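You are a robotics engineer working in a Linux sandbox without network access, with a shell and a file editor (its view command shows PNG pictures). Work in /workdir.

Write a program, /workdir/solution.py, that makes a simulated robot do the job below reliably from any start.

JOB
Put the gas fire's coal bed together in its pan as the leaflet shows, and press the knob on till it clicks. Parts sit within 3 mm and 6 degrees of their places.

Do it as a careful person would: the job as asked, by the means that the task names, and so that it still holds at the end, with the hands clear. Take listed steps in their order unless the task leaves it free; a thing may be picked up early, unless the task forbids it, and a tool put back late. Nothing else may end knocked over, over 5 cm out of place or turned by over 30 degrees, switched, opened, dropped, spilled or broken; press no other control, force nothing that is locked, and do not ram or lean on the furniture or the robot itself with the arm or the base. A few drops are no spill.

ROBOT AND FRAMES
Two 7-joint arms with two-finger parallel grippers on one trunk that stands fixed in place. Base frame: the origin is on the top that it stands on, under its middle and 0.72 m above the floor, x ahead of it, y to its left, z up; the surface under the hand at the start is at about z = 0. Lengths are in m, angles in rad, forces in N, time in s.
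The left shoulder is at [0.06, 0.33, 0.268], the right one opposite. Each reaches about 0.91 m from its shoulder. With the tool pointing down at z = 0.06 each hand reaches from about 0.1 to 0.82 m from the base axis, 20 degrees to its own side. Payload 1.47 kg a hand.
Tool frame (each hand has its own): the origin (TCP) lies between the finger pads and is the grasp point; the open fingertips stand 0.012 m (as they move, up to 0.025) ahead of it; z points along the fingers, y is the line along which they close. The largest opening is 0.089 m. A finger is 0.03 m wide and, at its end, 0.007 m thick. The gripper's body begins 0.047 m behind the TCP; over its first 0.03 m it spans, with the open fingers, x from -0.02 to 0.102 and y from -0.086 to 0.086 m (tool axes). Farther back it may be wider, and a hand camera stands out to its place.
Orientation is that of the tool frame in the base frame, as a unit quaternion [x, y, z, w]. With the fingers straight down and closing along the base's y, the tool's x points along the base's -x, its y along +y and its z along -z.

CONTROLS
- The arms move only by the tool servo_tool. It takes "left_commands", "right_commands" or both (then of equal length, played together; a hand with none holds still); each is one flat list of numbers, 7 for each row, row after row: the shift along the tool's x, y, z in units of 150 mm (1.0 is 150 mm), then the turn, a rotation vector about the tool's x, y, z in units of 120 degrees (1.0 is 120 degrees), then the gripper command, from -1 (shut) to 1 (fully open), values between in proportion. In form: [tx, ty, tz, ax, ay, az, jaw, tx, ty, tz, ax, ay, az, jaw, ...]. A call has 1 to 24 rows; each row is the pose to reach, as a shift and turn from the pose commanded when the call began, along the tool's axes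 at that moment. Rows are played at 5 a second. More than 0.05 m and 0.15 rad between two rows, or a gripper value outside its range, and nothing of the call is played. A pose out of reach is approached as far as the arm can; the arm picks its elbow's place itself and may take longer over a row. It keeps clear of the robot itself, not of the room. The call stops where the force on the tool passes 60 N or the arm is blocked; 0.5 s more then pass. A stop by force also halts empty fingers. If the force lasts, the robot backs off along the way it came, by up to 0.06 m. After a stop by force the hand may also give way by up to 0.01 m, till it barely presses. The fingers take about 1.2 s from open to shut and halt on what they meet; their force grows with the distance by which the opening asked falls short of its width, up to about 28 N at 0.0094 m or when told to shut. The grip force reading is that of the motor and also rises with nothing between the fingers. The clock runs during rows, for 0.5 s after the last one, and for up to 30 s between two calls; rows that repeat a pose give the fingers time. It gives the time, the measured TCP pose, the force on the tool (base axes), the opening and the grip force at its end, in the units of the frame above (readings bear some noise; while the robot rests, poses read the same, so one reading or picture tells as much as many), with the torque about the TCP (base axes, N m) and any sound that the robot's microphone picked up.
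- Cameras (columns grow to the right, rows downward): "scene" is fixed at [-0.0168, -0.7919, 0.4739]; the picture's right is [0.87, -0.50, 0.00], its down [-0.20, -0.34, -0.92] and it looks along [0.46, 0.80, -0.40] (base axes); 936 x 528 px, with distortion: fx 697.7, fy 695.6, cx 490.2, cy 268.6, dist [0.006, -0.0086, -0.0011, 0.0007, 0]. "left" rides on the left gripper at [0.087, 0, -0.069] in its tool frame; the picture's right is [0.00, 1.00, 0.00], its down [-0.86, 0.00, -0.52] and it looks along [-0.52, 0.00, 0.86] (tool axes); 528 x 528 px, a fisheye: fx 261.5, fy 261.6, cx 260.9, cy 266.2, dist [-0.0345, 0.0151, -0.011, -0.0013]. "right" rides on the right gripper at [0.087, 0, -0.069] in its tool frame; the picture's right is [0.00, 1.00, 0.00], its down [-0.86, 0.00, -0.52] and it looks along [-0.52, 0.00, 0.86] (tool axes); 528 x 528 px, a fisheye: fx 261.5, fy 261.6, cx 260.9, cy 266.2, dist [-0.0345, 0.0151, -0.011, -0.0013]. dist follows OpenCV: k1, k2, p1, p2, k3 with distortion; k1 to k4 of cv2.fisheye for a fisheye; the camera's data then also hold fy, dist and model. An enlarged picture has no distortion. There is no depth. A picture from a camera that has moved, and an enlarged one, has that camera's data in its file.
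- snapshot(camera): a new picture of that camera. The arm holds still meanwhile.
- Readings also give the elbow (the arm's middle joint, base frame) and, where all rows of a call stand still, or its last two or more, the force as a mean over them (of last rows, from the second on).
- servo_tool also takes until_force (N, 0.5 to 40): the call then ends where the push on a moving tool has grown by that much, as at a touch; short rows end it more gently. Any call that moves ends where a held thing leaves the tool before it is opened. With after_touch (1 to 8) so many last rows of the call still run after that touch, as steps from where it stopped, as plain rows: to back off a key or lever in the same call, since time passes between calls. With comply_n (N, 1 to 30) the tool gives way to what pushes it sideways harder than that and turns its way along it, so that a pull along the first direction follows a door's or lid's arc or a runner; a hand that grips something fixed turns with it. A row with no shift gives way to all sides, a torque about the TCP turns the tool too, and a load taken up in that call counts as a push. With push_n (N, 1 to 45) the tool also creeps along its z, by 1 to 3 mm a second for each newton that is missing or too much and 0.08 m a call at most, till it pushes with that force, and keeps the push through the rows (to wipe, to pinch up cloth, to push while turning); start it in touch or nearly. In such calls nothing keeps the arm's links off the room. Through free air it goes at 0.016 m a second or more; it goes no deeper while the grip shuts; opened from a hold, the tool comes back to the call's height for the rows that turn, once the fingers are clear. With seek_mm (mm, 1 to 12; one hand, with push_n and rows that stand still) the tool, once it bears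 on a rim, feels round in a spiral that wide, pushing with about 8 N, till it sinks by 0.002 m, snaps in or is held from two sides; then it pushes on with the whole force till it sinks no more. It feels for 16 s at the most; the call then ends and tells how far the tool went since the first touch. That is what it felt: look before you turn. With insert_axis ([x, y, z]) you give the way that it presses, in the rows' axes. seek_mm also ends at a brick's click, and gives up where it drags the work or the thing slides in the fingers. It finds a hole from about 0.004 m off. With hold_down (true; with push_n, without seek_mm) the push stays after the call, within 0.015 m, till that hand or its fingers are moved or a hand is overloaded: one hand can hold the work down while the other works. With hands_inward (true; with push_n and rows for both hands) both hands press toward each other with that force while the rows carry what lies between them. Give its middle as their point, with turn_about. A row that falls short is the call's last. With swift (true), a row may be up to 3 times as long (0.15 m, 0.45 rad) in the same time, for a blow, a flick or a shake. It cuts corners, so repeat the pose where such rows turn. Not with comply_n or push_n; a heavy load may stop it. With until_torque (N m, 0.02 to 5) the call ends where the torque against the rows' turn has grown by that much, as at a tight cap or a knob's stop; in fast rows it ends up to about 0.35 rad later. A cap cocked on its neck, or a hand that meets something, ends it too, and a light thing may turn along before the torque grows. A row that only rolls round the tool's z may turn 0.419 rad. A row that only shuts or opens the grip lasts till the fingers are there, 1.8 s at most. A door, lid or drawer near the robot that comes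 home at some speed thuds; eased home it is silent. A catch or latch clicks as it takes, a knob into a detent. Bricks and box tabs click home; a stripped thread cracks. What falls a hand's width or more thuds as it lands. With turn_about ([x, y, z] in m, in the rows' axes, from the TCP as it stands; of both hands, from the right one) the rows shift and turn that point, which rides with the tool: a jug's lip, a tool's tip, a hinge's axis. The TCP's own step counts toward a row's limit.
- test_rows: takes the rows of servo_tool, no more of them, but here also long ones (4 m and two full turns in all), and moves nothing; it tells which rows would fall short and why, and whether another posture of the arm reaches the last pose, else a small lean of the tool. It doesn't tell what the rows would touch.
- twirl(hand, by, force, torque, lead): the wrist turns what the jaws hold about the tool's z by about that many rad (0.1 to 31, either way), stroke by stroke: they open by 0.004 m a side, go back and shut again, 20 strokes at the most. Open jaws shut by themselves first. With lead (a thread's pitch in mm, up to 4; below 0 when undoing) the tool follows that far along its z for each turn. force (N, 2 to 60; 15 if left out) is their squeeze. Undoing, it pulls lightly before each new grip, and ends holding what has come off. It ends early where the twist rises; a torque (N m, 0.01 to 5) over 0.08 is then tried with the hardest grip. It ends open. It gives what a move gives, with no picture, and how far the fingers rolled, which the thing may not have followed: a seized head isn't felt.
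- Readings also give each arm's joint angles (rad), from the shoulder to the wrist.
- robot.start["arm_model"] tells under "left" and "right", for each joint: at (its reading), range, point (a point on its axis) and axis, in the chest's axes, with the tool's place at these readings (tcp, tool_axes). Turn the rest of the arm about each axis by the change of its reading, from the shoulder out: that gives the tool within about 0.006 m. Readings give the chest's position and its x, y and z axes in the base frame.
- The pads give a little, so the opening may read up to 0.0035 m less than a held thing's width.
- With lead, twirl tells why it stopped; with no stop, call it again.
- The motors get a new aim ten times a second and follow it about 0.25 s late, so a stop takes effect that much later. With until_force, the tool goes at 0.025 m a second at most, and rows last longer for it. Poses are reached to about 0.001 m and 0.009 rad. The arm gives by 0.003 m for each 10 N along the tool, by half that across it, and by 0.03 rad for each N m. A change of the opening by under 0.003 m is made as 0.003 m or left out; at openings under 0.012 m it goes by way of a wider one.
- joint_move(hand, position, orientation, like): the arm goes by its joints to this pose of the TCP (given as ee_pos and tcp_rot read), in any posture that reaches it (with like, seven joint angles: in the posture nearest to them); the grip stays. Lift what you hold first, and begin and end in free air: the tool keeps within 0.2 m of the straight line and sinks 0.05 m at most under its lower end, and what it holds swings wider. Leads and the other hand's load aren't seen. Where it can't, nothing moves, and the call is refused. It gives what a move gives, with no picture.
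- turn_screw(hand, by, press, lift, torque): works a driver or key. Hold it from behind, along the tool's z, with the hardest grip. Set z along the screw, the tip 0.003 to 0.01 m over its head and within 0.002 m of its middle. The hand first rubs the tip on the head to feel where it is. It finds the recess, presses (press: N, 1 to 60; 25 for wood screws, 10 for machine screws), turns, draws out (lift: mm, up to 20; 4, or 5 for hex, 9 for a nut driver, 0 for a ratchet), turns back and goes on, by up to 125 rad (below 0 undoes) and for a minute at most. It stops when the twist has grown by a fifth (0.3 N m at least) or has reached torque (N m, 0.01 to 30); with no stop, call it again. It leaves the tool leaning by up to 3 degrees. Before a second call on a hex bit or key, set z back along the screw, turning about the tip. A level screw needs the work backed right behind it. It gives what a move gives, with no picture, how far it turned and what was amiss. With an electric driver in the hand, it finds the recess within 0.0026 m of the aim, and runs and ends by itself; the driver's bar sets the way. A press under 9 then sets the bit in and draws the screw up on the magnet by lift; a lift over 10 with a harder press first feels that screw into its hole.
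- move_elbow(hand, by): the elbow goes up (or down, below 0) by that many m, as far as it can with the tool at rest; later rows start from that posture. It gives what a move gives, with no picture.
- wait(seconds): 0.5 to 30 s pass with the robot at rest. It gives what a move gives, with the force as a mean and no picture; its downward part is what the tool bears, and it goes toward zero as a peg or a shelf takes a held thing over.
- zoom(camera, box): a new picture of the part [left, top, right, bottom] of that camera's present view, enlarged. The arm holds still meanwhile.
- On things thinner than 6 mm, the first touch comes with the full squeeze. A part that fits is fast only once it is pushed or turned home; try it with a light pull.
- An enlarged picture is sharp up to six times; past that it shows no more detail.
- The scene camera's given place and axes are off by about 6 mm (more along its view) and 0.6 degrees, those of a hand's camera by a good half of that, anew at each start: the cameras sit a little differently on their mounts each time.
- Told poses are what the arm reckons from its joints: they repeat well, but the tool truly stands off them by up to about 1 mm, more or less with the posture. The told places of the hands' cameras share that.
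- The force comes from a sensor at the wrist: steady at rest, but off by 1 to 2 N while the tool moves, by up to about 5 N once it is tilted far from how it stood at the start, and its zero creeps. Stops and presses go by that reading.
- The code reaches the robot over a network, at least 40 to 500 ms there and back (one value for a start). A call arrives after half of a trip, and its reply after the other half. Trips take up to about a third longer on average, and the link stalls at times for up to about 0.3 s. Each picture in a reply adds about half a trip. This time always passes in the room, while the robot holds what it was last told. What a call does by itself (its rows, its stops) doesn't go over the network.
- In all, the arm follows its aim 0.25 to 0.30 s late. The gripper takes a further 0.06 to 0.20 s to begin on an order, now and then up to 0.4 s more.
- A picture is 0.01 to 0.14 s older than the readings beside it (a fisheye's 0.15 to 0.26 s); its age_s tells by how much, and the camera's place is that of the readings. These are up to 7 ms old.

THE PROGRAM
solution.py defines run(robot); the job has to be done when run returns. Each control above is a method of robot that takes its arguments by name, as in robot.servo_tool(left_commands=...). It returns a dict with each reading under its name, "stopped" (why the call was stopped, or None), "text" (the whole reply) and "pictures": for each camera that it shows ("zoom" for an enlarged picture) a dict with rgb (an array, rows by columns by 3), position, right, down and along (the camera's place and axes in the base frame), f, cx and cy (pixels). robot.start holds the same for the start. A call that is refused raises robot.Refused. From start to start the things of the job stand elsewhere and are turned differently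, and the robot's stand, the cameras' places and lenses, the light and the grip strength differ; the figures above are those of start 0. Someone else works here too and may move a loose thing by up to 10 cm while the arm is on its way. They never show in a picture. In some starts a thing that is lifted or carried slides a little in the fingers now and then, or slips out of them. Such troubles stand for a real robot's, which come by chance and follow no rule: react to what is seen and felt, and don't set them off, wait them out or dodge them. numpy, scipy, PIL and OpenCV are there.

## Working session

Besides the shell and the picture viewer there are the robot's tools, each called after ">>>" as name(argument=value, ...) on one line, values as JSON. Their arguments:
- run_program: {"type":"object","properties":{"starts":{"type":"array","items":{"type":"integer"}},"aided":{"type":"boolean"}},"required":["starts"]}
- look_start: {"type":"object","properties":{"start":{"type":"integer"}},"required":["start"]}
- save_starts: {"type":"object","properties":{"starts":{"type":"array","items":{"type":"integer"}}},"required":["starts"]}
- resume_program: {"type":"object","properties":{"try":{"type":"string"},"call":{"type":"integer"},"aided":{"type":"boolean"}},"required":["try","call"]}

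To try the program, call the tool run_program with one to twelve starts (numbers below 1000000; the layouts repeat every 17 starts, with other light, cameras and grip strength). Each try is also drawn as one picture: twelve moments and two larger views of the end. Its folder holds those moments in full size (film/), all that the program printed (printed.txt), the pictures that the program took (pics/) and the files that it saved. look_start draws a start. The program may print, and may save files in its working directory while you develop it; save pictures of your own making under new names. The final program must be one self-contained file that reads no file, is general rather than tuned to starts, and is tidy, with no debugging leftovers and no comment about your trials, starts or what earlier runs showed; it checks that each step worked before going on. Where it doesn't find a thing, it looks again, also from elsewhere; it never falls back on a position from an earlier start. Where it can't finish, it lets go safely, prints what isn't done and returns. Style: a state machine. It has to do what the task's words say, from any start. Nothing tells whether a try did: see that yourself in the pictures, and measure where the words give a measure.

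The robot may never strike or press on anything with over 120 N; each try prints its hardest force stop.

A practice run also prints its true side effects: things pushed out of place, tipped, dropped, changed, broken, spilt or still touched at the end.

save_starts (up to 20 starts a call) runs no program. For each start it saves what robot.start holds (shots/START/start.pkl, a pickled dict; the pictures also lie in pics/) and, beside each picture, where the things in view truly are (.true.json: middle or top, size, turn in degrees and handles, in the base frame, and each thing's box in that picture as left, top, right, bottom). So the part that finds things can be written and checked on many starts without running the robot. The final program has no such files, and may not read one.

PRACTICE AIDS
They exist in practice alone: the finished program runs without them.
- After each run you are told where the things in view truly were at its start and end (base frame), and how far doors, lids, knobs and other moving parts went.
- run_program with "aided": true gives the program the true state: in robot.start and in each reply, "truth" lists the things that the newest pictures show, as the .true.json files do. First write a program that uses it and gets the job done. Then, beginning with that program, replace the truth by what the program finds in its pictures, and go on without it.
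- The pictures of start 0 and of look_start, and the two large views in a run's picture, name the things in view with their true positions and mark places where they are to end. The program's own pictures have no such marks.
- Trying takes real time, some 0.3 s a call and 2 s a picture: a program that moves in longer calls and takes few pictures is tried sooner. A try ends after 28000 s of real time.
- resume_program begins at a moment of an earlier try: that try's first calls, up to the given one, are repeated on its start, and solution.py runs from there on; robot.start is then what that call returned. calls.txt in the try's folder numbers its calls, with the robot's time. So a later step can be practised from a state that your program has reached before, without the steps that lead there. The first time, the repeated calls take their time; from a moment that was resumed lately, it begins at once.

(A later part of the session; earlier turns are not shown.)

View /workdir/v/m_scene.png

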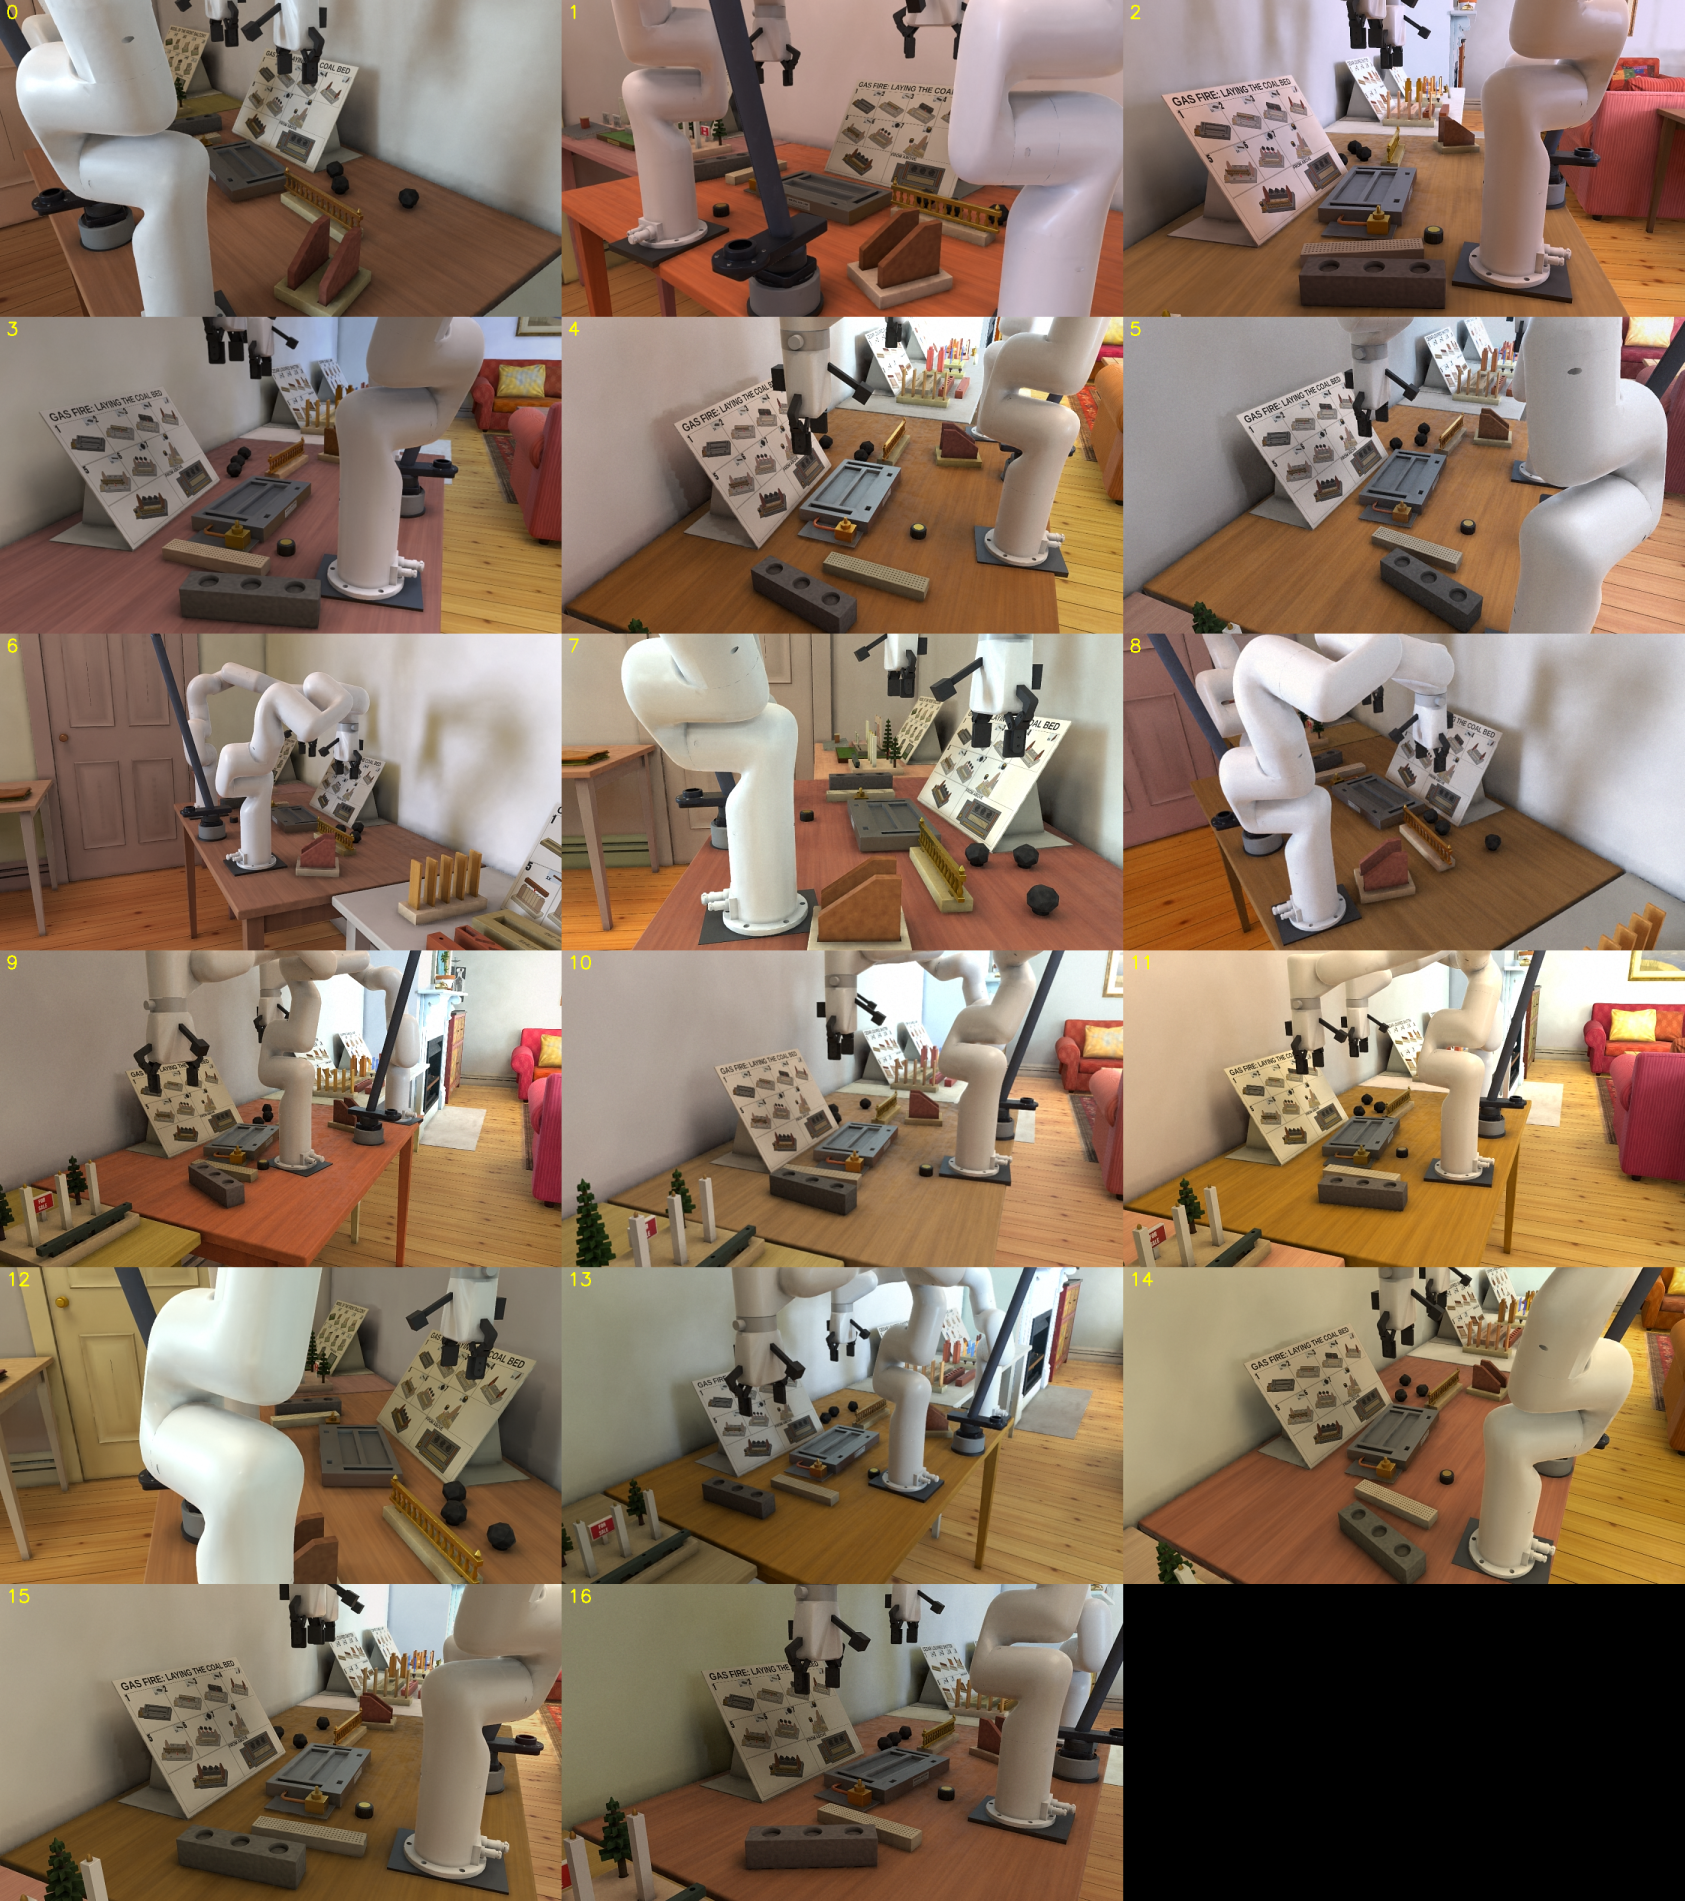

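View /workdir/v/m_left.png

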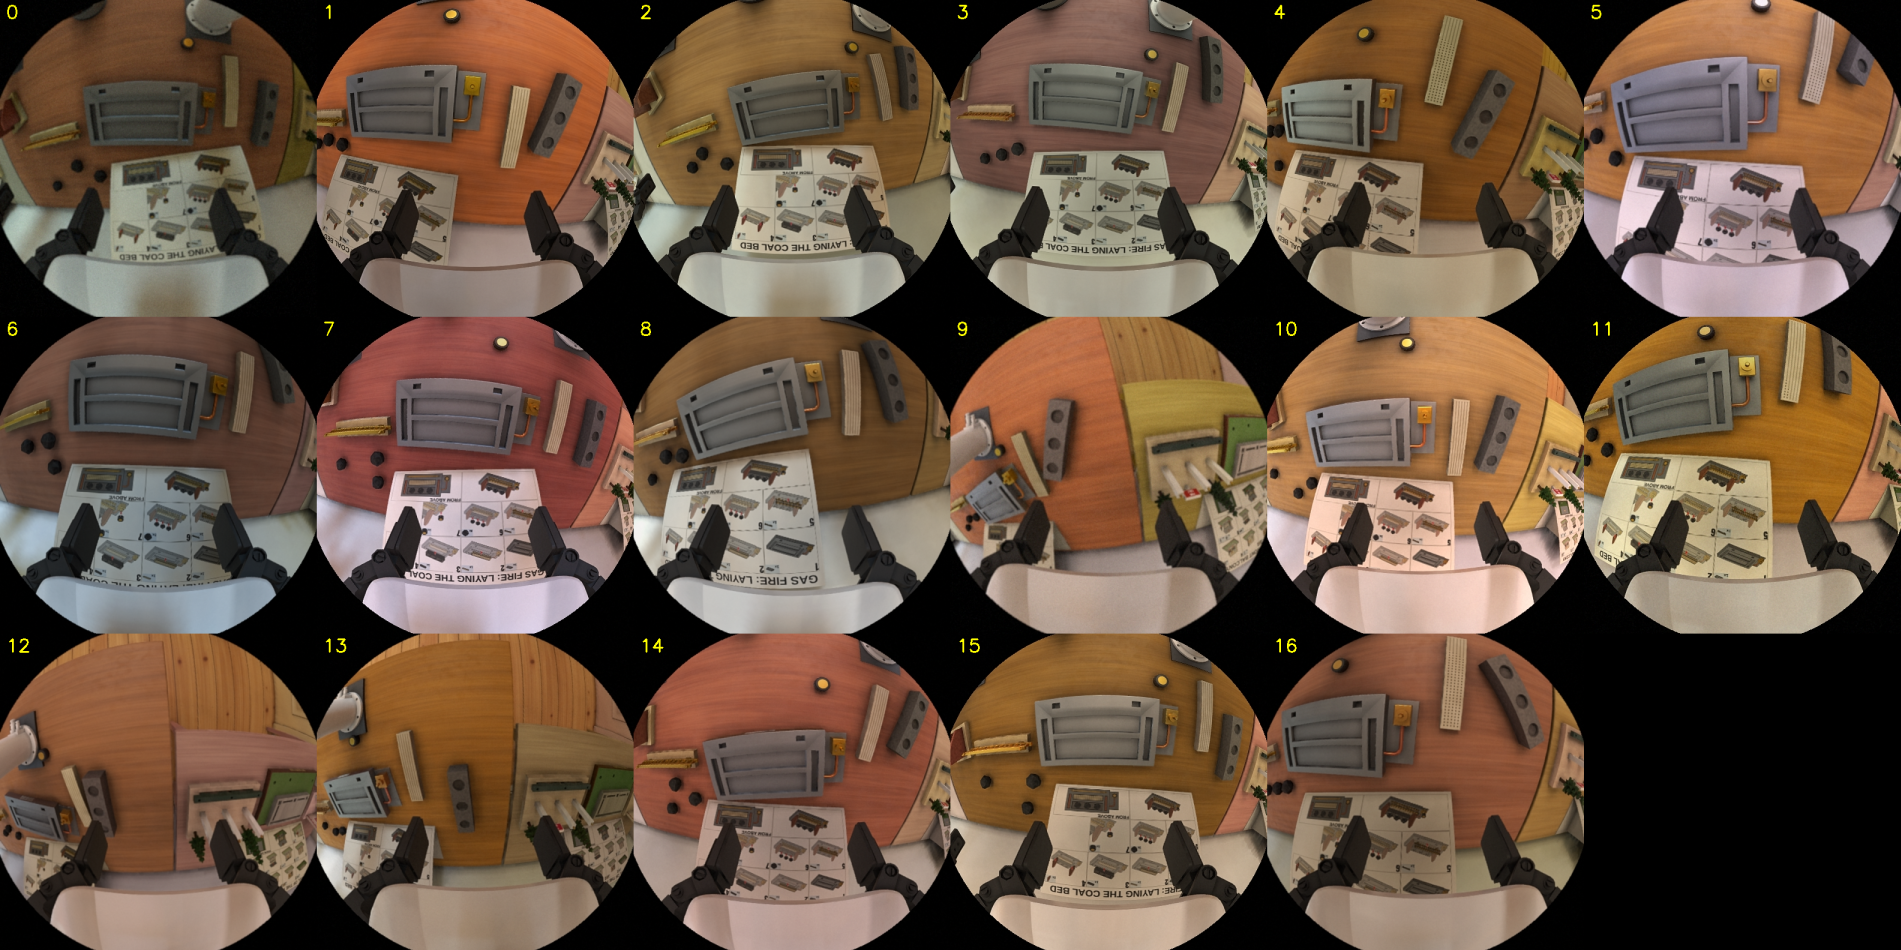

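```bash
cd /workdir; cat > solution.py <<'E'
def run(robot):
    for cam, box in [("scene",[60,110,400,420]),("scene",[70,130,240,290]),("scene",[180,130,350,290]),("scene",[130,250,290,410]),("scene",[230,220,390,380]),
                     ("scene",[300,260,520,410]),("scene",[280,370,560,528]),("scene",[360,160,620,290]),
                     ("left",[150,110,390,250]),("left",[160,235,430,430]),("left",[160,235,300,330]),("left",[280,235,420,330])]:
        r = robot.zoom(camera=cam, box=box)
        print(r["text"]); print({k:v for k,v in r["pictures"]["zoom"].items() if k!="rgb"}, r["pictures"]["zoom"]["rgb"].shape)
E
```

```text
(no output)
```

>>> run_program(starts=[2], aided=true)

```text
start 2: the program ran to its end; ended at 4 s after 12 calls; force stops 0; side effects: none; picture: runs/003_start2/film.png
truly, at the start (base frame, m): burner pan middle [0.371, 0.121, 0.021], turned -81.0 degrees; burner plaque middle [0.297, 0.357, 0.005], turned 21.0 degrees; coal support middle [0.243, 0.451, 0.017], turned 13.0 degrees; moulded coal middle [0.552, -0.107, 0.013], turned -82.0 degrees; moulded coal middle [0.513, -0.193, 0.013], turned -4.0 degrees; moulded coal middle [0.57, -0.259, 0.013], turned 26.0 degrees; side cheek middle [0.251, -0.376, 0.05], turned -62.0 degrees; side cheek middle [0.279, -0.429, 0.05], turned -62.0 degrees; brass fret middle [0.43, -0.232, 0.036], turned -79.0 degrees; valve knob middle [0.198, 0.258, 0.003], turned -148.0 degrees; fret stand middle [0.43, -0.232, 0.003], turned -79.0 degrees; gas fire leaflet middle [0.591, 0.162, 0.124], turned -89.0 degrees; cheek rack middle [0.265, -0.403, 0.003], turned -62.0 degrees
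truly, at the end (base frame, m): burner pan middle [0.371, 0.121, 0.021], turned -81.0 degrees; burner plaque middle [0.297, 0.357, 0.005], turned 21.0 degrees; coal support middle [0.243, 0.451, 0.017], turned 13.0 degrees; moulded coal middle [0.552, -0.107, 0.013], turned -82.0 degrees; moulded coal middle [0.513, -0.193, 0.013], turned -4.0 degrees; moulded coal middle [0.57, -0.259, 0.013], turned 26.0 degrees; side cheek middle [0.251, -0.376, 0.05], turned -62.0 degrees; side cheek middle [0.279, -0.429, 0.05], turned -62.0 degrees; brass fret middle [0.43, -0.232, 0.036], turned -79.0 degrees; valve knob middle [0.198, 0.258, 0.003], turned -148.0 degrees; fret stand middle [0.43, -0.232, 0.003], turned -79.0 degrees; gas fire leaflet middle [0.591, 0.162, 0.124], turned -89.0 degrees; cheek rack middle [0.265, -0.403, 0.003], turned -62.0 degrees
ray([-0.0706,  0.2819, -0.9568]), 'along': array([ 0.2324, -0.9282, -0.2906]), 'f': 2240.0, 'cx': 1385.2, 'cy': 60.6, 'age_s': 0.048} (526, 936, 3)
3.27 times; it has an f, cx and cy of its own
{'position': array([0.0524, 0.9322, 0.3502]), 'right': array([-0.9701, -0.2428,  0.    ]), 'down': array([-0.0706,  0.2819, -0.9568]), 'along': array([ 0.2324, -0.9282, -0.2906]), 'f': 2240.0, 'cx': 1057.9, 'cy': 159.5, 'age_s': 0.101} (526, 936, 3)
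3.49 times; it has an f, cx and cy of its own
{'position': array([0.0524, 0.9322, 0.3502]), 'right': array([-0.9701, -0.2428,  0.    ]), 'down': array([-0.0706,  0.2819, -0.9568]), 'along': array([ 0.2324, -0.9282, -0.2906]), 'f': 2389.4, 'cx': 748.1, 'cy': 30.0, 'age_s': 0.051} (526, 936, 3)
3.31 times; it has an f, cx and cy of its own
{'position': array([0.0524, 0.9322, 0.3502]), 'right': array([-0.9701, -0.2428,  0.    ]), 'down': array([-0.0706,  0.2819, -0.9568]), 'along': array([ 0.2324, -0.9282, -0.2906]), 'f': 2267.4, 'cx': 700.9, 'cy': -337.2, 'age_s': 0.047} (526, 936, 3)
3.60 times; it has an f, cx and cy of its own
{'position': array([0.0524, 0.9322, 0.3502]), 'right': array([-0.9701, -0.2428,  0.    ]), 'down': array([-0.0706,  0.2819, -0.9568]), 'along': array([ 0.2324, -0.9282, -0.2906]), 'f': 2463.9, 'cx': 468.8, 'cy': 419.9, 'age_s': 0.1} (526, 936, 3)
1.72 times; it has an f, cx and cy of its own
{'position': array([0.2931, 0.1004, 0.4111]), 'right': array([-0.0018,  1.    , -0.0011]), 'down': array([0.8567, 0.0021, 0.5158]), 'along': array([ 0.5158,  0.    , -0.8567]), 'f': 449.1, 'cx': 239.4, 'cy': 452.1, 'age_s': 0.194} (528, 528, 3)
1.40 times; it has an f, cx and cy of its own
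{'position': array([0.2931, 0.1004, 0.4111]), 'right': array([-0.0018,  1.    , -0.0011]), 'down': array([0.8567, 0.0022, 0.5158]), 'along': array([ 5.158e-01, -1.000e-04, -8.567e-01]), 'f': 367.1, 'cx': 178.5, 'cy': 120.8, 'age_s': 0.187} (528, 528, 3)
3.53 times; it has an f, cx and cy of its own
{'position': array([0.2931, 0.1004, 0.4111]), 'right': array([-0.0019,  1.    , -0.0011]), 'down': array([0.8567, 0.0022, 0.5158]), 'along': array([ 0.5158,  0.    , -0.8567]), 'f': 921.9, 'cx': 385.7, 'cy': 200.4, 'age_s': 0.197} (528, 528, 3)
3.09 times; it has an f, cx and cy of its own
{'position': array([0.2931, 0.1004, 0.4111]), 'right': array([-0.0019,  1.    , -0.0011]), 'down': array([0.8567, 0.0022, 0.5159]), 'along': array([ 0.5159,  0.    , -0.8567]), 'f': 807.7, 'cx': -59.3, 'cy': 202.6, 'age_s': 0.174} (528, 528, 3)
```

```bash
cd /workdir; ls -R runs/003_start2; cat runs/003_start2/calls.txt; head -c 1500 runs/003_start2/printed.txt
```

```text
runs/003_start2:
calls.txt
film
film.png
pics
printed.txt
solution.py

runs/003_start2/film:
00_0s.png
01_0s.png
02_0s.png
03_0s.png
04_0s.png
05_0s.png
06_4s.png
07_4s.png
08_4s.png
09_4s.png
10_4s.png
11_4s.png

runs/003_start2/pics:
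000_left.json
000_left.png
000_right.json
000_right.png
000_scene.json
000_scene.png
001_zoom.json
001_zoom.png
002_zoom.json
002_zoom.png
003_zoom.json
003_zoom.png
004_zoom.json
004_zoom.png
005_zoom.json
005_zoom.png
006_zoom.json
006_zoom.png
007_zoom.json
007_zoom.png
008_zoom.json
008_zoom.png
009_zoom.json
009_zoom.png
010_zoom.json
010_zoom.png
011_zoom.json
011_zoom.png
012_zoom.json
012_zoom.png
1 0.1 s zoom
2 0.5 s zoom
3 0.8 s zoom
4 1.1 s zoom
5 1.4 s zoom
6 1.7 s zoom
7 2.1 s zoom
8 2.4 s zoom
9 2.7 s zoom
10 3.1 s zoom
11 3.4 s zoom
12 3.7 s zoom
1.69 times; it has an f, cx and cy of its own
{'position': array([0.0524, 0.9322, 0.3502]), 'right': array([-0.9701, -0.2428,  0.    ]), 'down': array([-0.0706,  0.2819, -0.9568]), 'along': array([ 0.2324, -0.9282, -0.2906]), 'f': 1156.1, 'cx': 832.1, 'cy': 268.4, 'age_s': 0.071} (526, 936, 3)
3.27 times; it has an f, cx and cy of its own
{'position': array([0.0524, 0.9322, 0.3502]), 'right': array([-0.9701, -0.2428,  0.    ]), 'down': array([-0.0706,  0.2819, -0.9568]), 'along': array([ 0.2324, -0.9282, -0.2906]), 'f': 2241.2, 'cx': 1565.7, 'cy': 454.4, 'age_s': 0.048} (526, 936, 3)
3.28 times; it has an f, cx and cy of its own
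{'position': array([0.0524, 0.9322, 0.3502]), 'right': array([-0.9701, -0.2428,  0.    ]), 'down': array([-0.0706,  0.2819, -0.9568]), 'along': array([ 0.2324, -0.9282, -0.2906]), 'f': 2242.4, 'cx': 1205.7, 'cy': 454.8, 'age_s': 0.071} (526, 936, 3)
3.27 times; it has an f, cx and cy of its own
{'position': array([0.0524, 0.9322, 0.3502]), 'right': array([-0.9701, -0.2428,  0.    ]), 'down': array([-0.0706,  0.2819, -0.9568]), 'along': array([ 0.2324, -0.9282, -0.2906]), 'f': 2240.0, 'cx': 1385.2, 'cy': 60.6, 'age_s': 0.048} (526, 936, 3)
3.27 times; it has an f, cx and cy of its own
{'position': array([0.0524, 0.9322, 0.3502]), 'right': array([-0.9701, -0.2428,  0.    ]), 'down': array([-0.0706,  0.2819, -0.9568]), 'along': array([ 0.2324, -0.9282, -0.2906]), 'f': 2240.0, 'cx': 1057.9, 'cy': 159.5, 'age_s': 0.101} (526, 936, 3)
3.49 times; it has an 
```

View /workdir/runs/003_start2/pics/001_zoom.png

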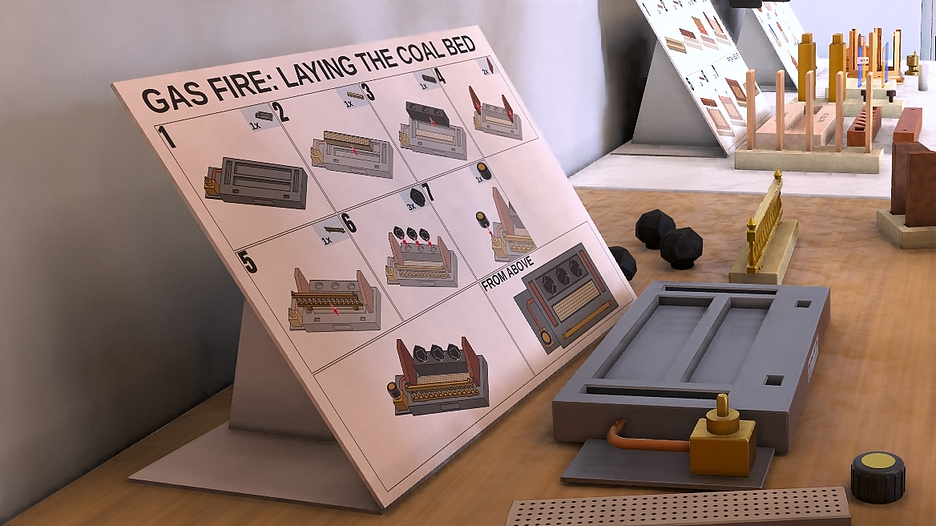

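View /workdir/runs/003_start2/pics/003_zoom.png

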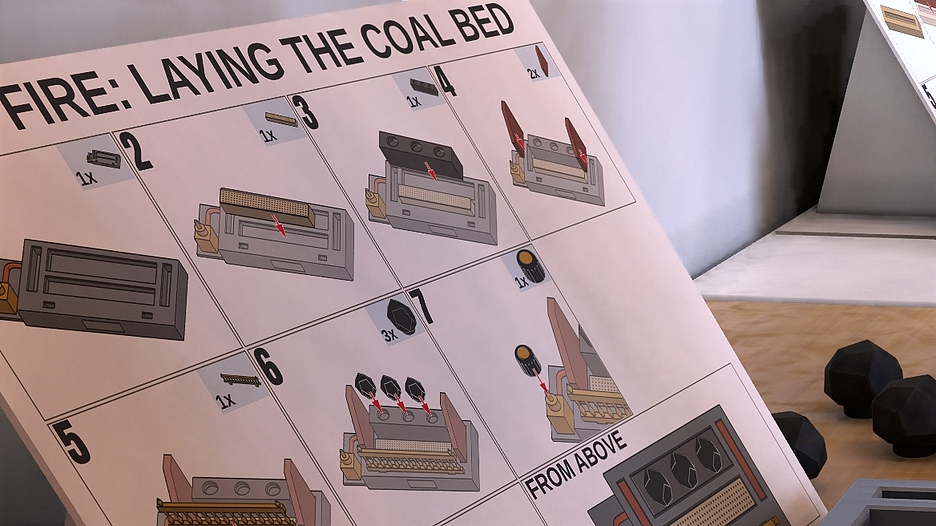

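View /workdir/runs/003_start2/pics/006_zoom.png

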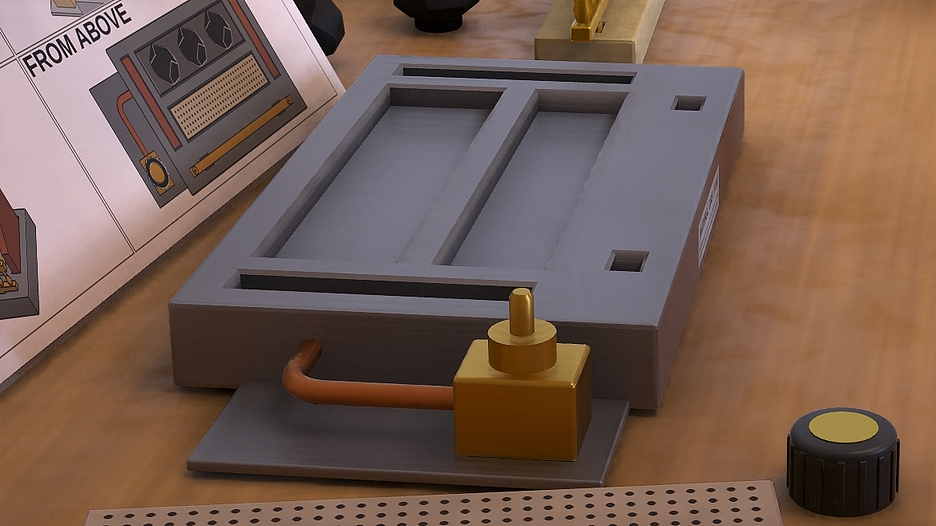

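View /workdir/runs/003_start2/pics/009_zoom.png

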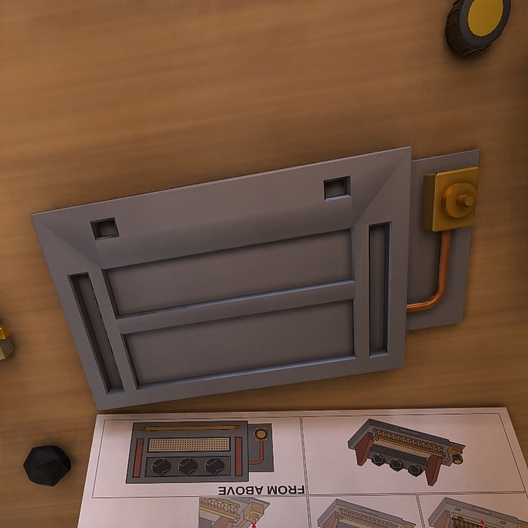

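```bash
cd /workdir; cat > explib.py <<'E'
import numpy as np, pickle, time
from scipy.spatial.transform import Rotation as Rot
def down(yaw, tilt=0.0):
    return Rot.from_euler("z", yaw, degrees=True) * Rot.from_quat([0,1,0,0]) * Rot.from_euler("y", tilt, degrees=True)
class A:
    def __init__(s, robot):
        s.r=robot; s.st=dict(robot.start); s.jaw={"left":1,"right":1}; s.log=[]
    def upd(s, r):
        for k,v in r.items():
            if k!="pictures": s.st[k]=v
        return r
    def pose(s,h): return np.array(s.st[h+"_ee_pos"]), Rot.from_quat(s.st[h+"_tcp_rot"])
    def move(s,h,p,R,jaw=None,step=0.04,**kw):
        if jaw is not None: s.jaw[h]=jaw
        p0,R0=s.pose(h)
        d=R0.inv().apply(np.array(p)-p0); w=(R0.inv()*R).as_rotvec()
        n=max(1,int(np.ceil(max(np.linalg.norm(d)/step,np.linalg.norm(w)/0.14))))
        m=min(n,24)
        rows=[]
        for i in range(1,m+1): rows+=list(d*i/n/0.15)+list(w*i/n/np.radians(120))+[s.jaw[h]]
        r=s.upd(s.r.servo_tool(**{h+"_commands":[float(x) for x in rows]},**kw))
        if m<n: return s.move(h,p,R,step=step,**kw)
        p1,R1=s.pose(h)
        print("move",h,np.round(p,4),"err mm",np.round((p1-p)*1000,2),"deg",np.round(np.degrees((R1*R.inv()).as_rotvec()),2),r["stopped"],np.round(r[h+"_joint angles"],2),r[h+"_wrist_force"],r[h+"_grip_width"],r[h+"_finger_force"],list(r.get("pictures",{})))
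        return r
    def jm(s,h,p,R,**kw):
        r=s.upd(s.r.joint_move(hand=h,position=[float(x) for x in p],orientation=[float(x) for x in R.as_quat()],**kw))
        print("jm",r["text"][:200].replace("\n"," | "),r[h+"_joint angles"]); return r
    def shot(s,h,name,box=None):
        r=s.r.snapshot(camera=h) if box is None else s.r.zoom(camera=h,box=box)
        pic=r["pictures"][h if box is None else "zoom"]
        s.log.append(dict(name=name,hand=h,pic=pic,st={k:v for k,v in s.st.items() if k not in("pictures","arm_model")},truth=r.get("truth")))
        return pic
    def save(s): pickle.dump(s.log,open("log.pkl","wb"))
    def thing(s,name): return [t for t in s.r.start["truth"] if t["name"]==name]
E
cat explib.py > solution.py; cat >> solution.py <<'E'
def run(robot):
    a=A(robot)
    print(robot.start["truth"][:2] if isinstance(robot.start["truth"],list) else robot.start["truth"])
    r=a.move("right",[0.35,-0.35,0.30],down(0)); print(r["text"]); print(r.keys())
    r=a.move("left",[0.40,0.09,0.22],down(0))
    r=robot.snapshot(camera="left"); print(r["text"], r.keys())
    a.shot("left","pan0")
    for b in ([130,130,400,400],[100,150,230,280],[200,150,330,280],[300,150,430,280],[100,250,230,380],[200,250,330,380],[300,250,430,380]):
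        a.shot("left","pan0z",b)
    r=a.move("left",[0.38,0.09,0.22],down(0,-20))
    a.shot("left","pan1")
    r=robot.test_rows(left_commands=[0,0,0,0,0,0.75,1]); print(r["text"])
    r=robot.test_rows(left_commands=[0,0,0,0,0,-0.75,1]); print(r["text"], r.keys())
    a.save()
E
```

```text
(no output)
```

>>> run_program(starts=[15], aided=true)

```text
start 15: the program ran to its end; ended at 6 s after 15 calls; force stops 0; side effects: none; picture: runs/004_start15/film.png
truly, at the start (base frame, m): burner pan middle [0.347, 0.107, 0.025], turned -91.0 degrees; burner plaque middle [0.283, 0.363, 0.009], turned 2.0 degrees; coal support middle [0.356, 0.472, 0.021], turned 3.0 degrees; moulded coal middle [0.478, -0.108, 0.017], turned -103.0 degrees; moulded coal middle [0.575, -0.159, 0.017], turned -49.0 degrees; moulded coal middle [0.473, -0.312, 0.017], turned 83.0 degrees; side cheek middle [0.313, -0.384, 0.054], turned -87.0 degrees; side cheek middle [0.316, -0.444, 0.054], turned -87.0 degrees; brass fret middle [0.359, -0.214, 0.041], turned -94.0 degrees; valve knob middle [0.212, 0.231, 0.007], turned -177.0 degrees; fret stand middle [0.359, -0.214, 0.007], turned -94.0 degrees; gas fire leaflet middle [0.608, 0.158, 0.129], turned -94.0 degrees; cheek rack middle [0.315, -0.414, 0.007], turned -87.0 degrees
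truly, at the end (base frame, m): burner pan middle [0.347, 0.107, 0.025], turned -91.0 degrees; burner plaque middle [0.283, 0.363, 0.009], turned 2.0 degrees; coal support middle [0.356, 0.472, 0.021], turned 3.0 degrees; moulded coal middle [0.478, -0.108, 0.017], turned -103.0 degrees; moulded coal middle [0.575, -0.159, 0.017], turned -49.0 degrees; moulded coal middle [0.473, -0.312, 0.017], turned 83.0 degrees; side cheek middle [0.313, -0.384, 0.054], turned -87.0 degrees; side cheek middle [0.316, -0.444, 0.054], turned -87.0 degrees; brass fret middle [0.359, -0.214, 0.041], turned -94.0 degrees; valve knob middle [0.212, 0.231, 0.007], turned -177.0 degrees; gas fire leaflet middle [0.608, 0.158, 0.129], turned -94.0 degrees; cheek rack middle [0.315, -0.414, 0.007], turned -87.0 degrees; fret stand middle [0.359, -0.214, 0.007], turned -94.0 degrees
[{'name': 'burner pan', 'centre': [0.347, 0.107, 0.025], 'size': [0.35, 0.17, 0.058], 'yaw': -91.0, 'tilt': 0, 'foot_top_z': [-0.004, 0.054]}, {'name': 'burner plaque', 'centre': [0.283, 0.363, 0.009], 'size': [0.2, 0.038, 0.026], 'yaw': 2.0, 'tilt': 0, 'foot_top_z': [-0.004, 0.022]}]
move right [ 0.35 -0.35  0.3 ] err mm [0.7 0.5 0. ] deg [0. 0. 0.] None [ 0.86 -0.87 -0.62  2.38 -0.46  1.53 -2.7 ] [0.0, 0.0, -0.2] 0.0888 0.0 []
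time: 2.4
left_ee_pos: [0.3782, 0.1042, 0.3221]
left_tcp_rot: [-0.001, 1.0, 0.0, 0.001]
left_wrist_force: [0.0, -0.2, 0.0]
left_ft_torque: [0.02, 0.0, 0.0]
left_grip_width: 0.0888
left_finger_force: 0.1
left_joint angles: [0.869, -0.309, -0.215, 2.079, -0.068, 1.367, -2.459]
left_elbow: [0.0429, 0.368, 0.5629]
right_ee_pos: [0.3507, -0.3495, 0.3]
right_tcp_rot: [0.0, 1.0, 0.0, 0.0]
right_wrist_force: [0.0, 0.0, -0.2]
right_ft_torque: [0.01, -0.01, 0.0]
right_grip_width: 0.0888
right_finger_force: 0.0
right_joint angles: [0.859, -0.866, -0.625, 2.375, -0.461, 1.532, -2.7]
right_elbow: [-0.0449, -0.4979, 0.49]
right joints allow a turn about the tool's z of: [6.283, -1.396]
chest position: [-0.0001, -0.0, 0.268]
chest axes: [[1.0, 0.0, 0.0], [0.0, 1.0, 0.0], [0.0, 0.0, 1.0]]
dict_keys(['stopped', 'text', 'time', 'left_ee_pos', 'left_tcp_rot', 'left_wrist_force', 'left_ft_torque', 'left_grip_width', 'left_finger_force', 'left_joint angles', 'left_elbow', 'right_ee_pos', 'right_tcp_rot', 'right_wrist_force', 'right_ft_torque', 'right_grip_width', 'right_finger_force', 'right_joint angles', 'right_elbow', "right joints allow a turn about the tool's z of", 'chest position', 'chest axes', 'truth', 'pictures'])
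move left [0.4  0.09 0.22] err mm [ 0.5 -0.5  0. ] deg [0.11 0.   0.11] None [ 0.86 -0.17 -0.23  2.24 -0.04  1.06 -2.49] [-0.1, -0.2, 0.3] 0.0888 0.2 []
taken dict_keys(['stopped', 'text', 'taken', 'truth', 'pictures'])
move left [0.38 0.09 0.22] err mm [-0.7 -0.2 -0.5] deg [-0.05  0.19 -0.36] None [ 0.81 -0.4  -0.07  2.54 -0.37  0.77 -2.16] [-0.1, 0.0, 0.0] 0.0888 0.0 []
every row is in reach
every row is in reach dict_keys(['stopped', 'text', 'every row is in reach', 'truth', 'pictures'])
```

```bash
cd /workdir; ls runs/004_start15 runs/004_start15/pics; cat > sheet.py <<'E'
import sys,cv2,numpy as np
out=sys.argv[1]; n=int(sys.argv[2]); sc=float(sys.argv[3]); fs=sys.argv[4:]
ims=[cv2.imread(f) for f in fs]
H=max(i.shape[0] for i in ims); W=max(i.shape[1] for i in ims)
L=[]
for f,i in zip(fs,ims):
    c=np.zeros((H,W,3),np.uint8); c[:i.shape[0],:i.shape[1]]=i
    c=cv2.resize(c,None,fx=sc,fy=sc,interpolation=cv2.INTER_AREA if sc<1 else cv2.INTER_CUBIC)
    cv2.putText(c,f.split('/')[-1][:-4],(4,14),0,0.5,(0,255,255),1); L.append(c)
while len(L)%n: L.append(np.zeros_like(L[0]))
cv2.imwrite(out,np.vstack([np.hstack(L[i:i+n]) for i in range(0,len(L),n)]))
E
python3 sheet.py v/a.png 3 1 runs/004_start15/pics/00[4-9]*.png  runs/004_start15/pics/01*.png
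```

```text
runs/004_start15:
calls.txt
film
film.png
log.pkl
pics
printed.txt
solution.py

runs/004_start15/pics:
000_left.json
000_left.png
000_right.json
000_right.png
000_scene.json
000_scene.png
003_left.json
003_left.png
004_left.json
004_left.png
005_zoom.json
005_zoom.png
006_zoom.json
006_zoom.png
007_zoom.json
007_zoom.png
008_zoom.json
008_zoom.png
009_zoom.json
009_zoom.png
010_zoom.json
010_zoom.png
011_zoom.json
011_zoom.png
014_left.json
014_left.png
```

View /workdir/v/a.png

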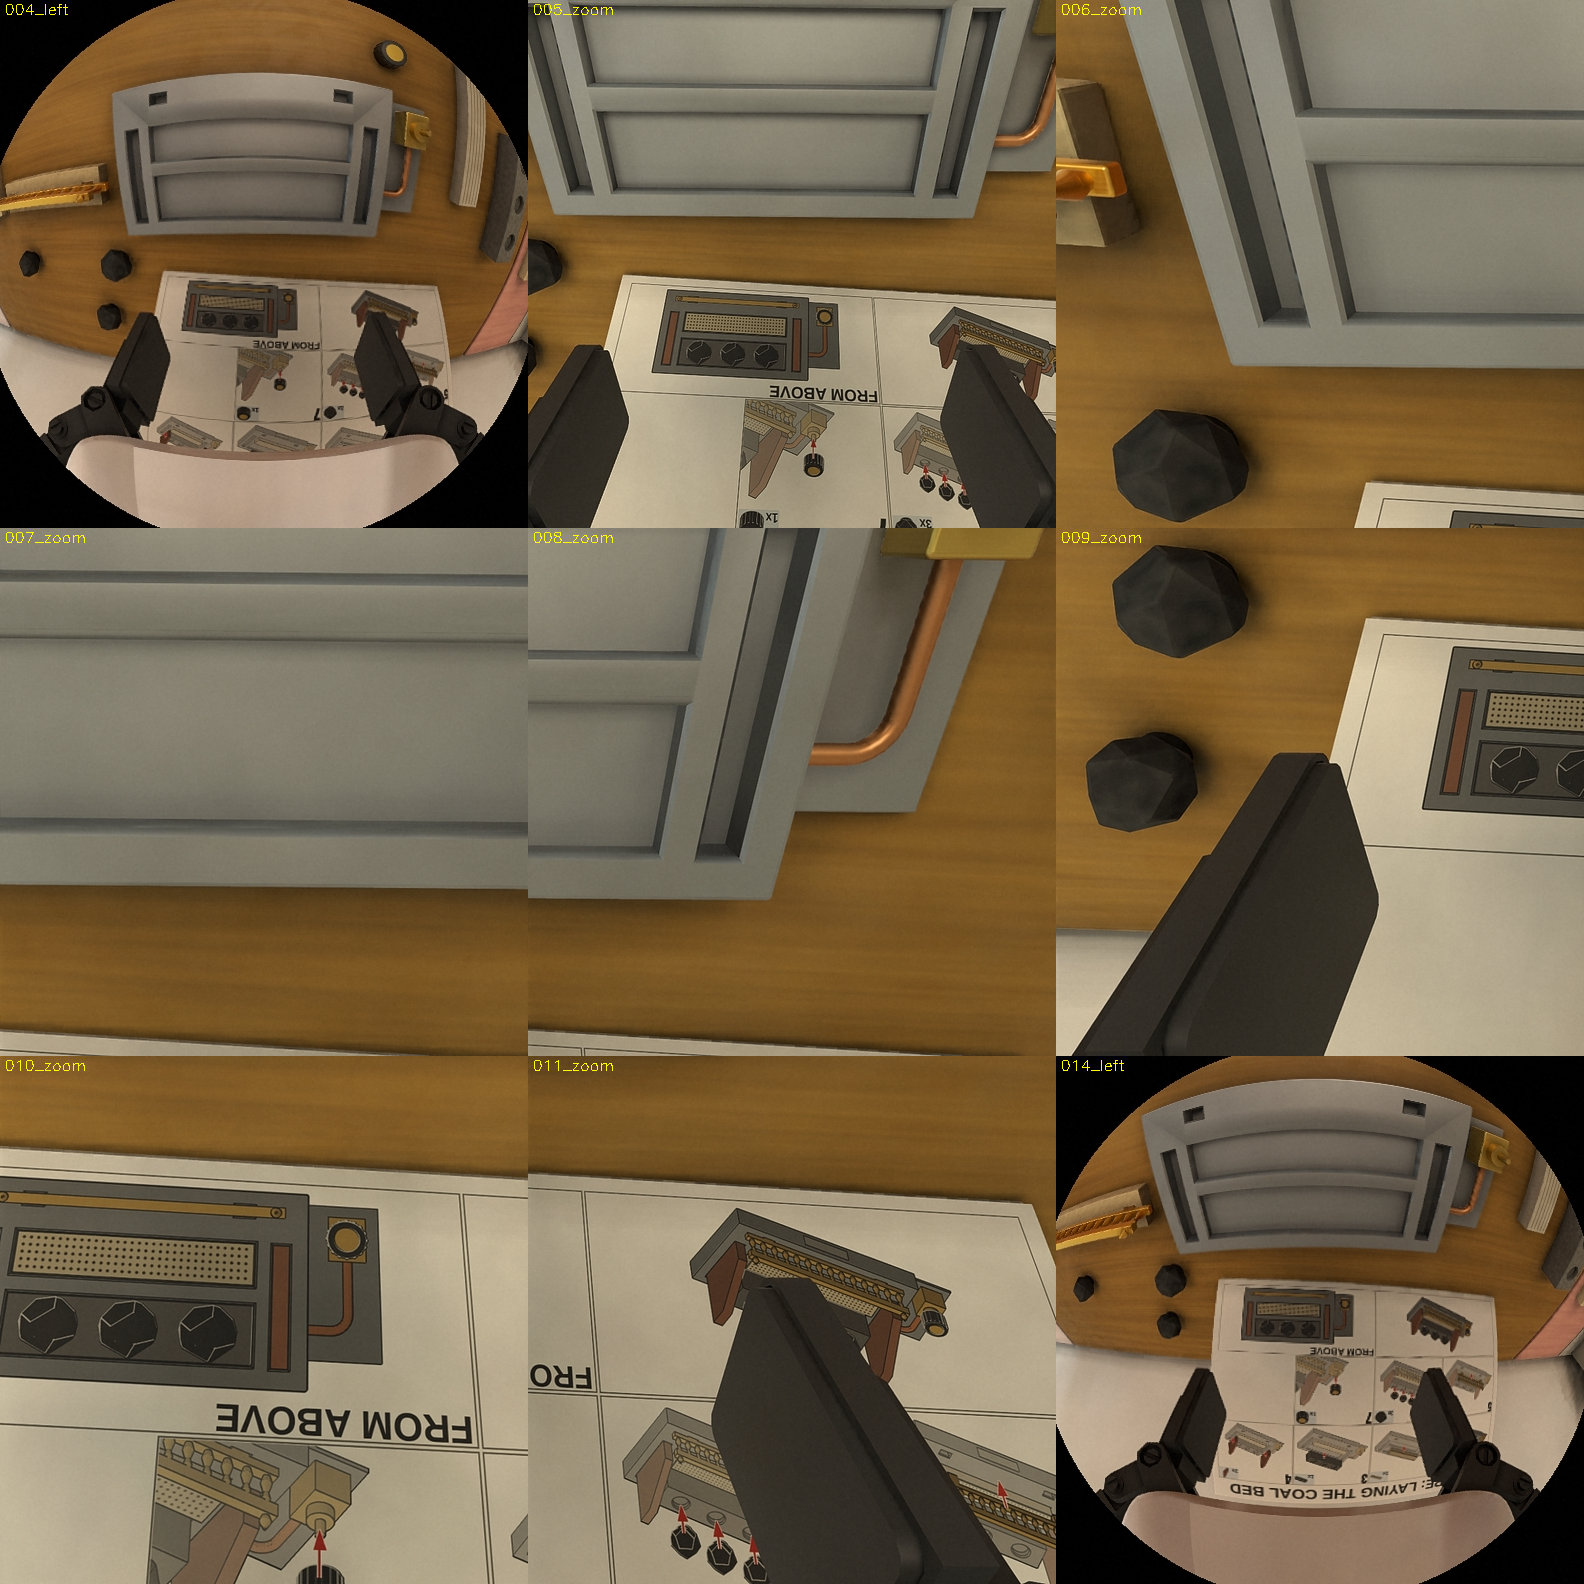

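```bash
cd /workdir; cat >> explib.py <<'E'
def project(pic,P):
    P=np.atleast_2d(P)-pic["position"]
    x,y,z=P@pic["right"],P@pic["down"],P@pic["along"]
    if pic.get("model")=="fisheye":
        r=np.hypot(x,y)+1e-12; th=np.arctan2(r,z); k=pic["dist"]; t2=th*th
        td=th*(1+t2*(k[0]+t2*(k[1]+t2*(k[2]+t2*k[3]))))
        return np.c_[pic["f"]*td*x/r+pic["cx"],pic["fy"]*td*y/r+pic["cy"]]
    return np.c_[pic["f"]*x/z+pic["cx"],pic.get("fy",pic["f"])*y/z+pic["cy"]]
def corners(t):
    s=np.array(t["size"])/2
    C=np.array([[i,j,k] for i in(-1,1) for j in(-1,1) for k in(-1,1)])*s
    return Rot.from_euler("z",t["yaw"],degrees=True).apply(C)+t["centre"]
def boxof(pic,P,m=6):
    u=project(pic,P); lo=np.clip(u.min(0)-m,0,527); hi=np.clip(u.max(0)+m,1,528)
    return [int(lo[0]),int(lo[1]),int(hi[0]),int(hi[1])]
def viewpose(c,yaw,dist,tilt=0):
    R=down(yaw,tilt); cam=np.array(c)-dist*R.apply([-0.52,0,0.86])-R.apply([0.86,0,0.52])*0.22*dist
    return cam-R.apply([0.087,0,-0.069]),R
E
cat explib.py > solution.py; cat >> solution.py <<'E'
def look(a,h,t,yaw,dist,tilt=0,parts=()):
    p,R=viewpose(t["centre"],yaw,dist,tilt)
    try: a.jm(h,p,R)
    except a.r.Refused as e:
        print("refused",t["name"],yaw,e); return
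    a.upd(a.r.wait(seconds=0.5))
    pic=a.shot(h,t["name"]+" full")
    a.shot(h,t["name"],boxof(pic,corners(t)))
    for c,s in parts:
        tt=dict(size=s,yaw=t["yaw"],centre=np.array(t["centre"])+Rot.from_euler("z",t["yaw"],degrees=True).apply(c))
        a.shot(h,t["name"],boxof(pic,corners(tt)))
def run(robot):
    a=A(robot)
    print(robot.start["truth"])
    pan=a.thing("burner pan")[0]
    a.move("right",[0.35,-0.45,0.30],down(0))
    for yaw in (0,90,170,-90):
        look(a,"left",pan,yaw,0.33,parts=[([-0.11,0,0],[0.13,0.17,0.04]),([0.12,0,0],[0.11,0.17,0.02]),([-0.145,-0.05,0.01],[0.05,0.05,0.04])])
    for n in ("burner plaque","coal support"):
        for yaw in (-90,170,90):
            look(a,"left",a.thing(n)[0],yaw,0.27,parts=[([0.07,0,0],[0.06,0.05,0.04])])
    for yaw in (-90,170,90):
        look(a,"left",a.thing("valve knob")[0],yaw,0.2)
    a.jm("left",[0.3,0.5,0.3],down(90))
    for yaw in (0,-90,170):
        look(a,"right",a.thing("brass fret")[0],yaw,0.28,parts=[([0.09,0,0],[0.08,0.05,0.08]),([-0.09,0,0],[0.08,0.05,0.08])])
    for yaw in (-90,170,90,-30):
        t=dict(a.thing("side cheek")[0]); t["centre"]=np.mean([x["centre"] for x in a.thing("side cheek")],0); t["size"]=[0.11,0.13,0.116]
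        look(a,"right",t,yaw,0.27)
    for yaw in (-30,-90,170):
        look(a,"right",a.thing("moulded coal")[2],yaw,0.22)
    a.save()
E
```

```text
(no output)
```

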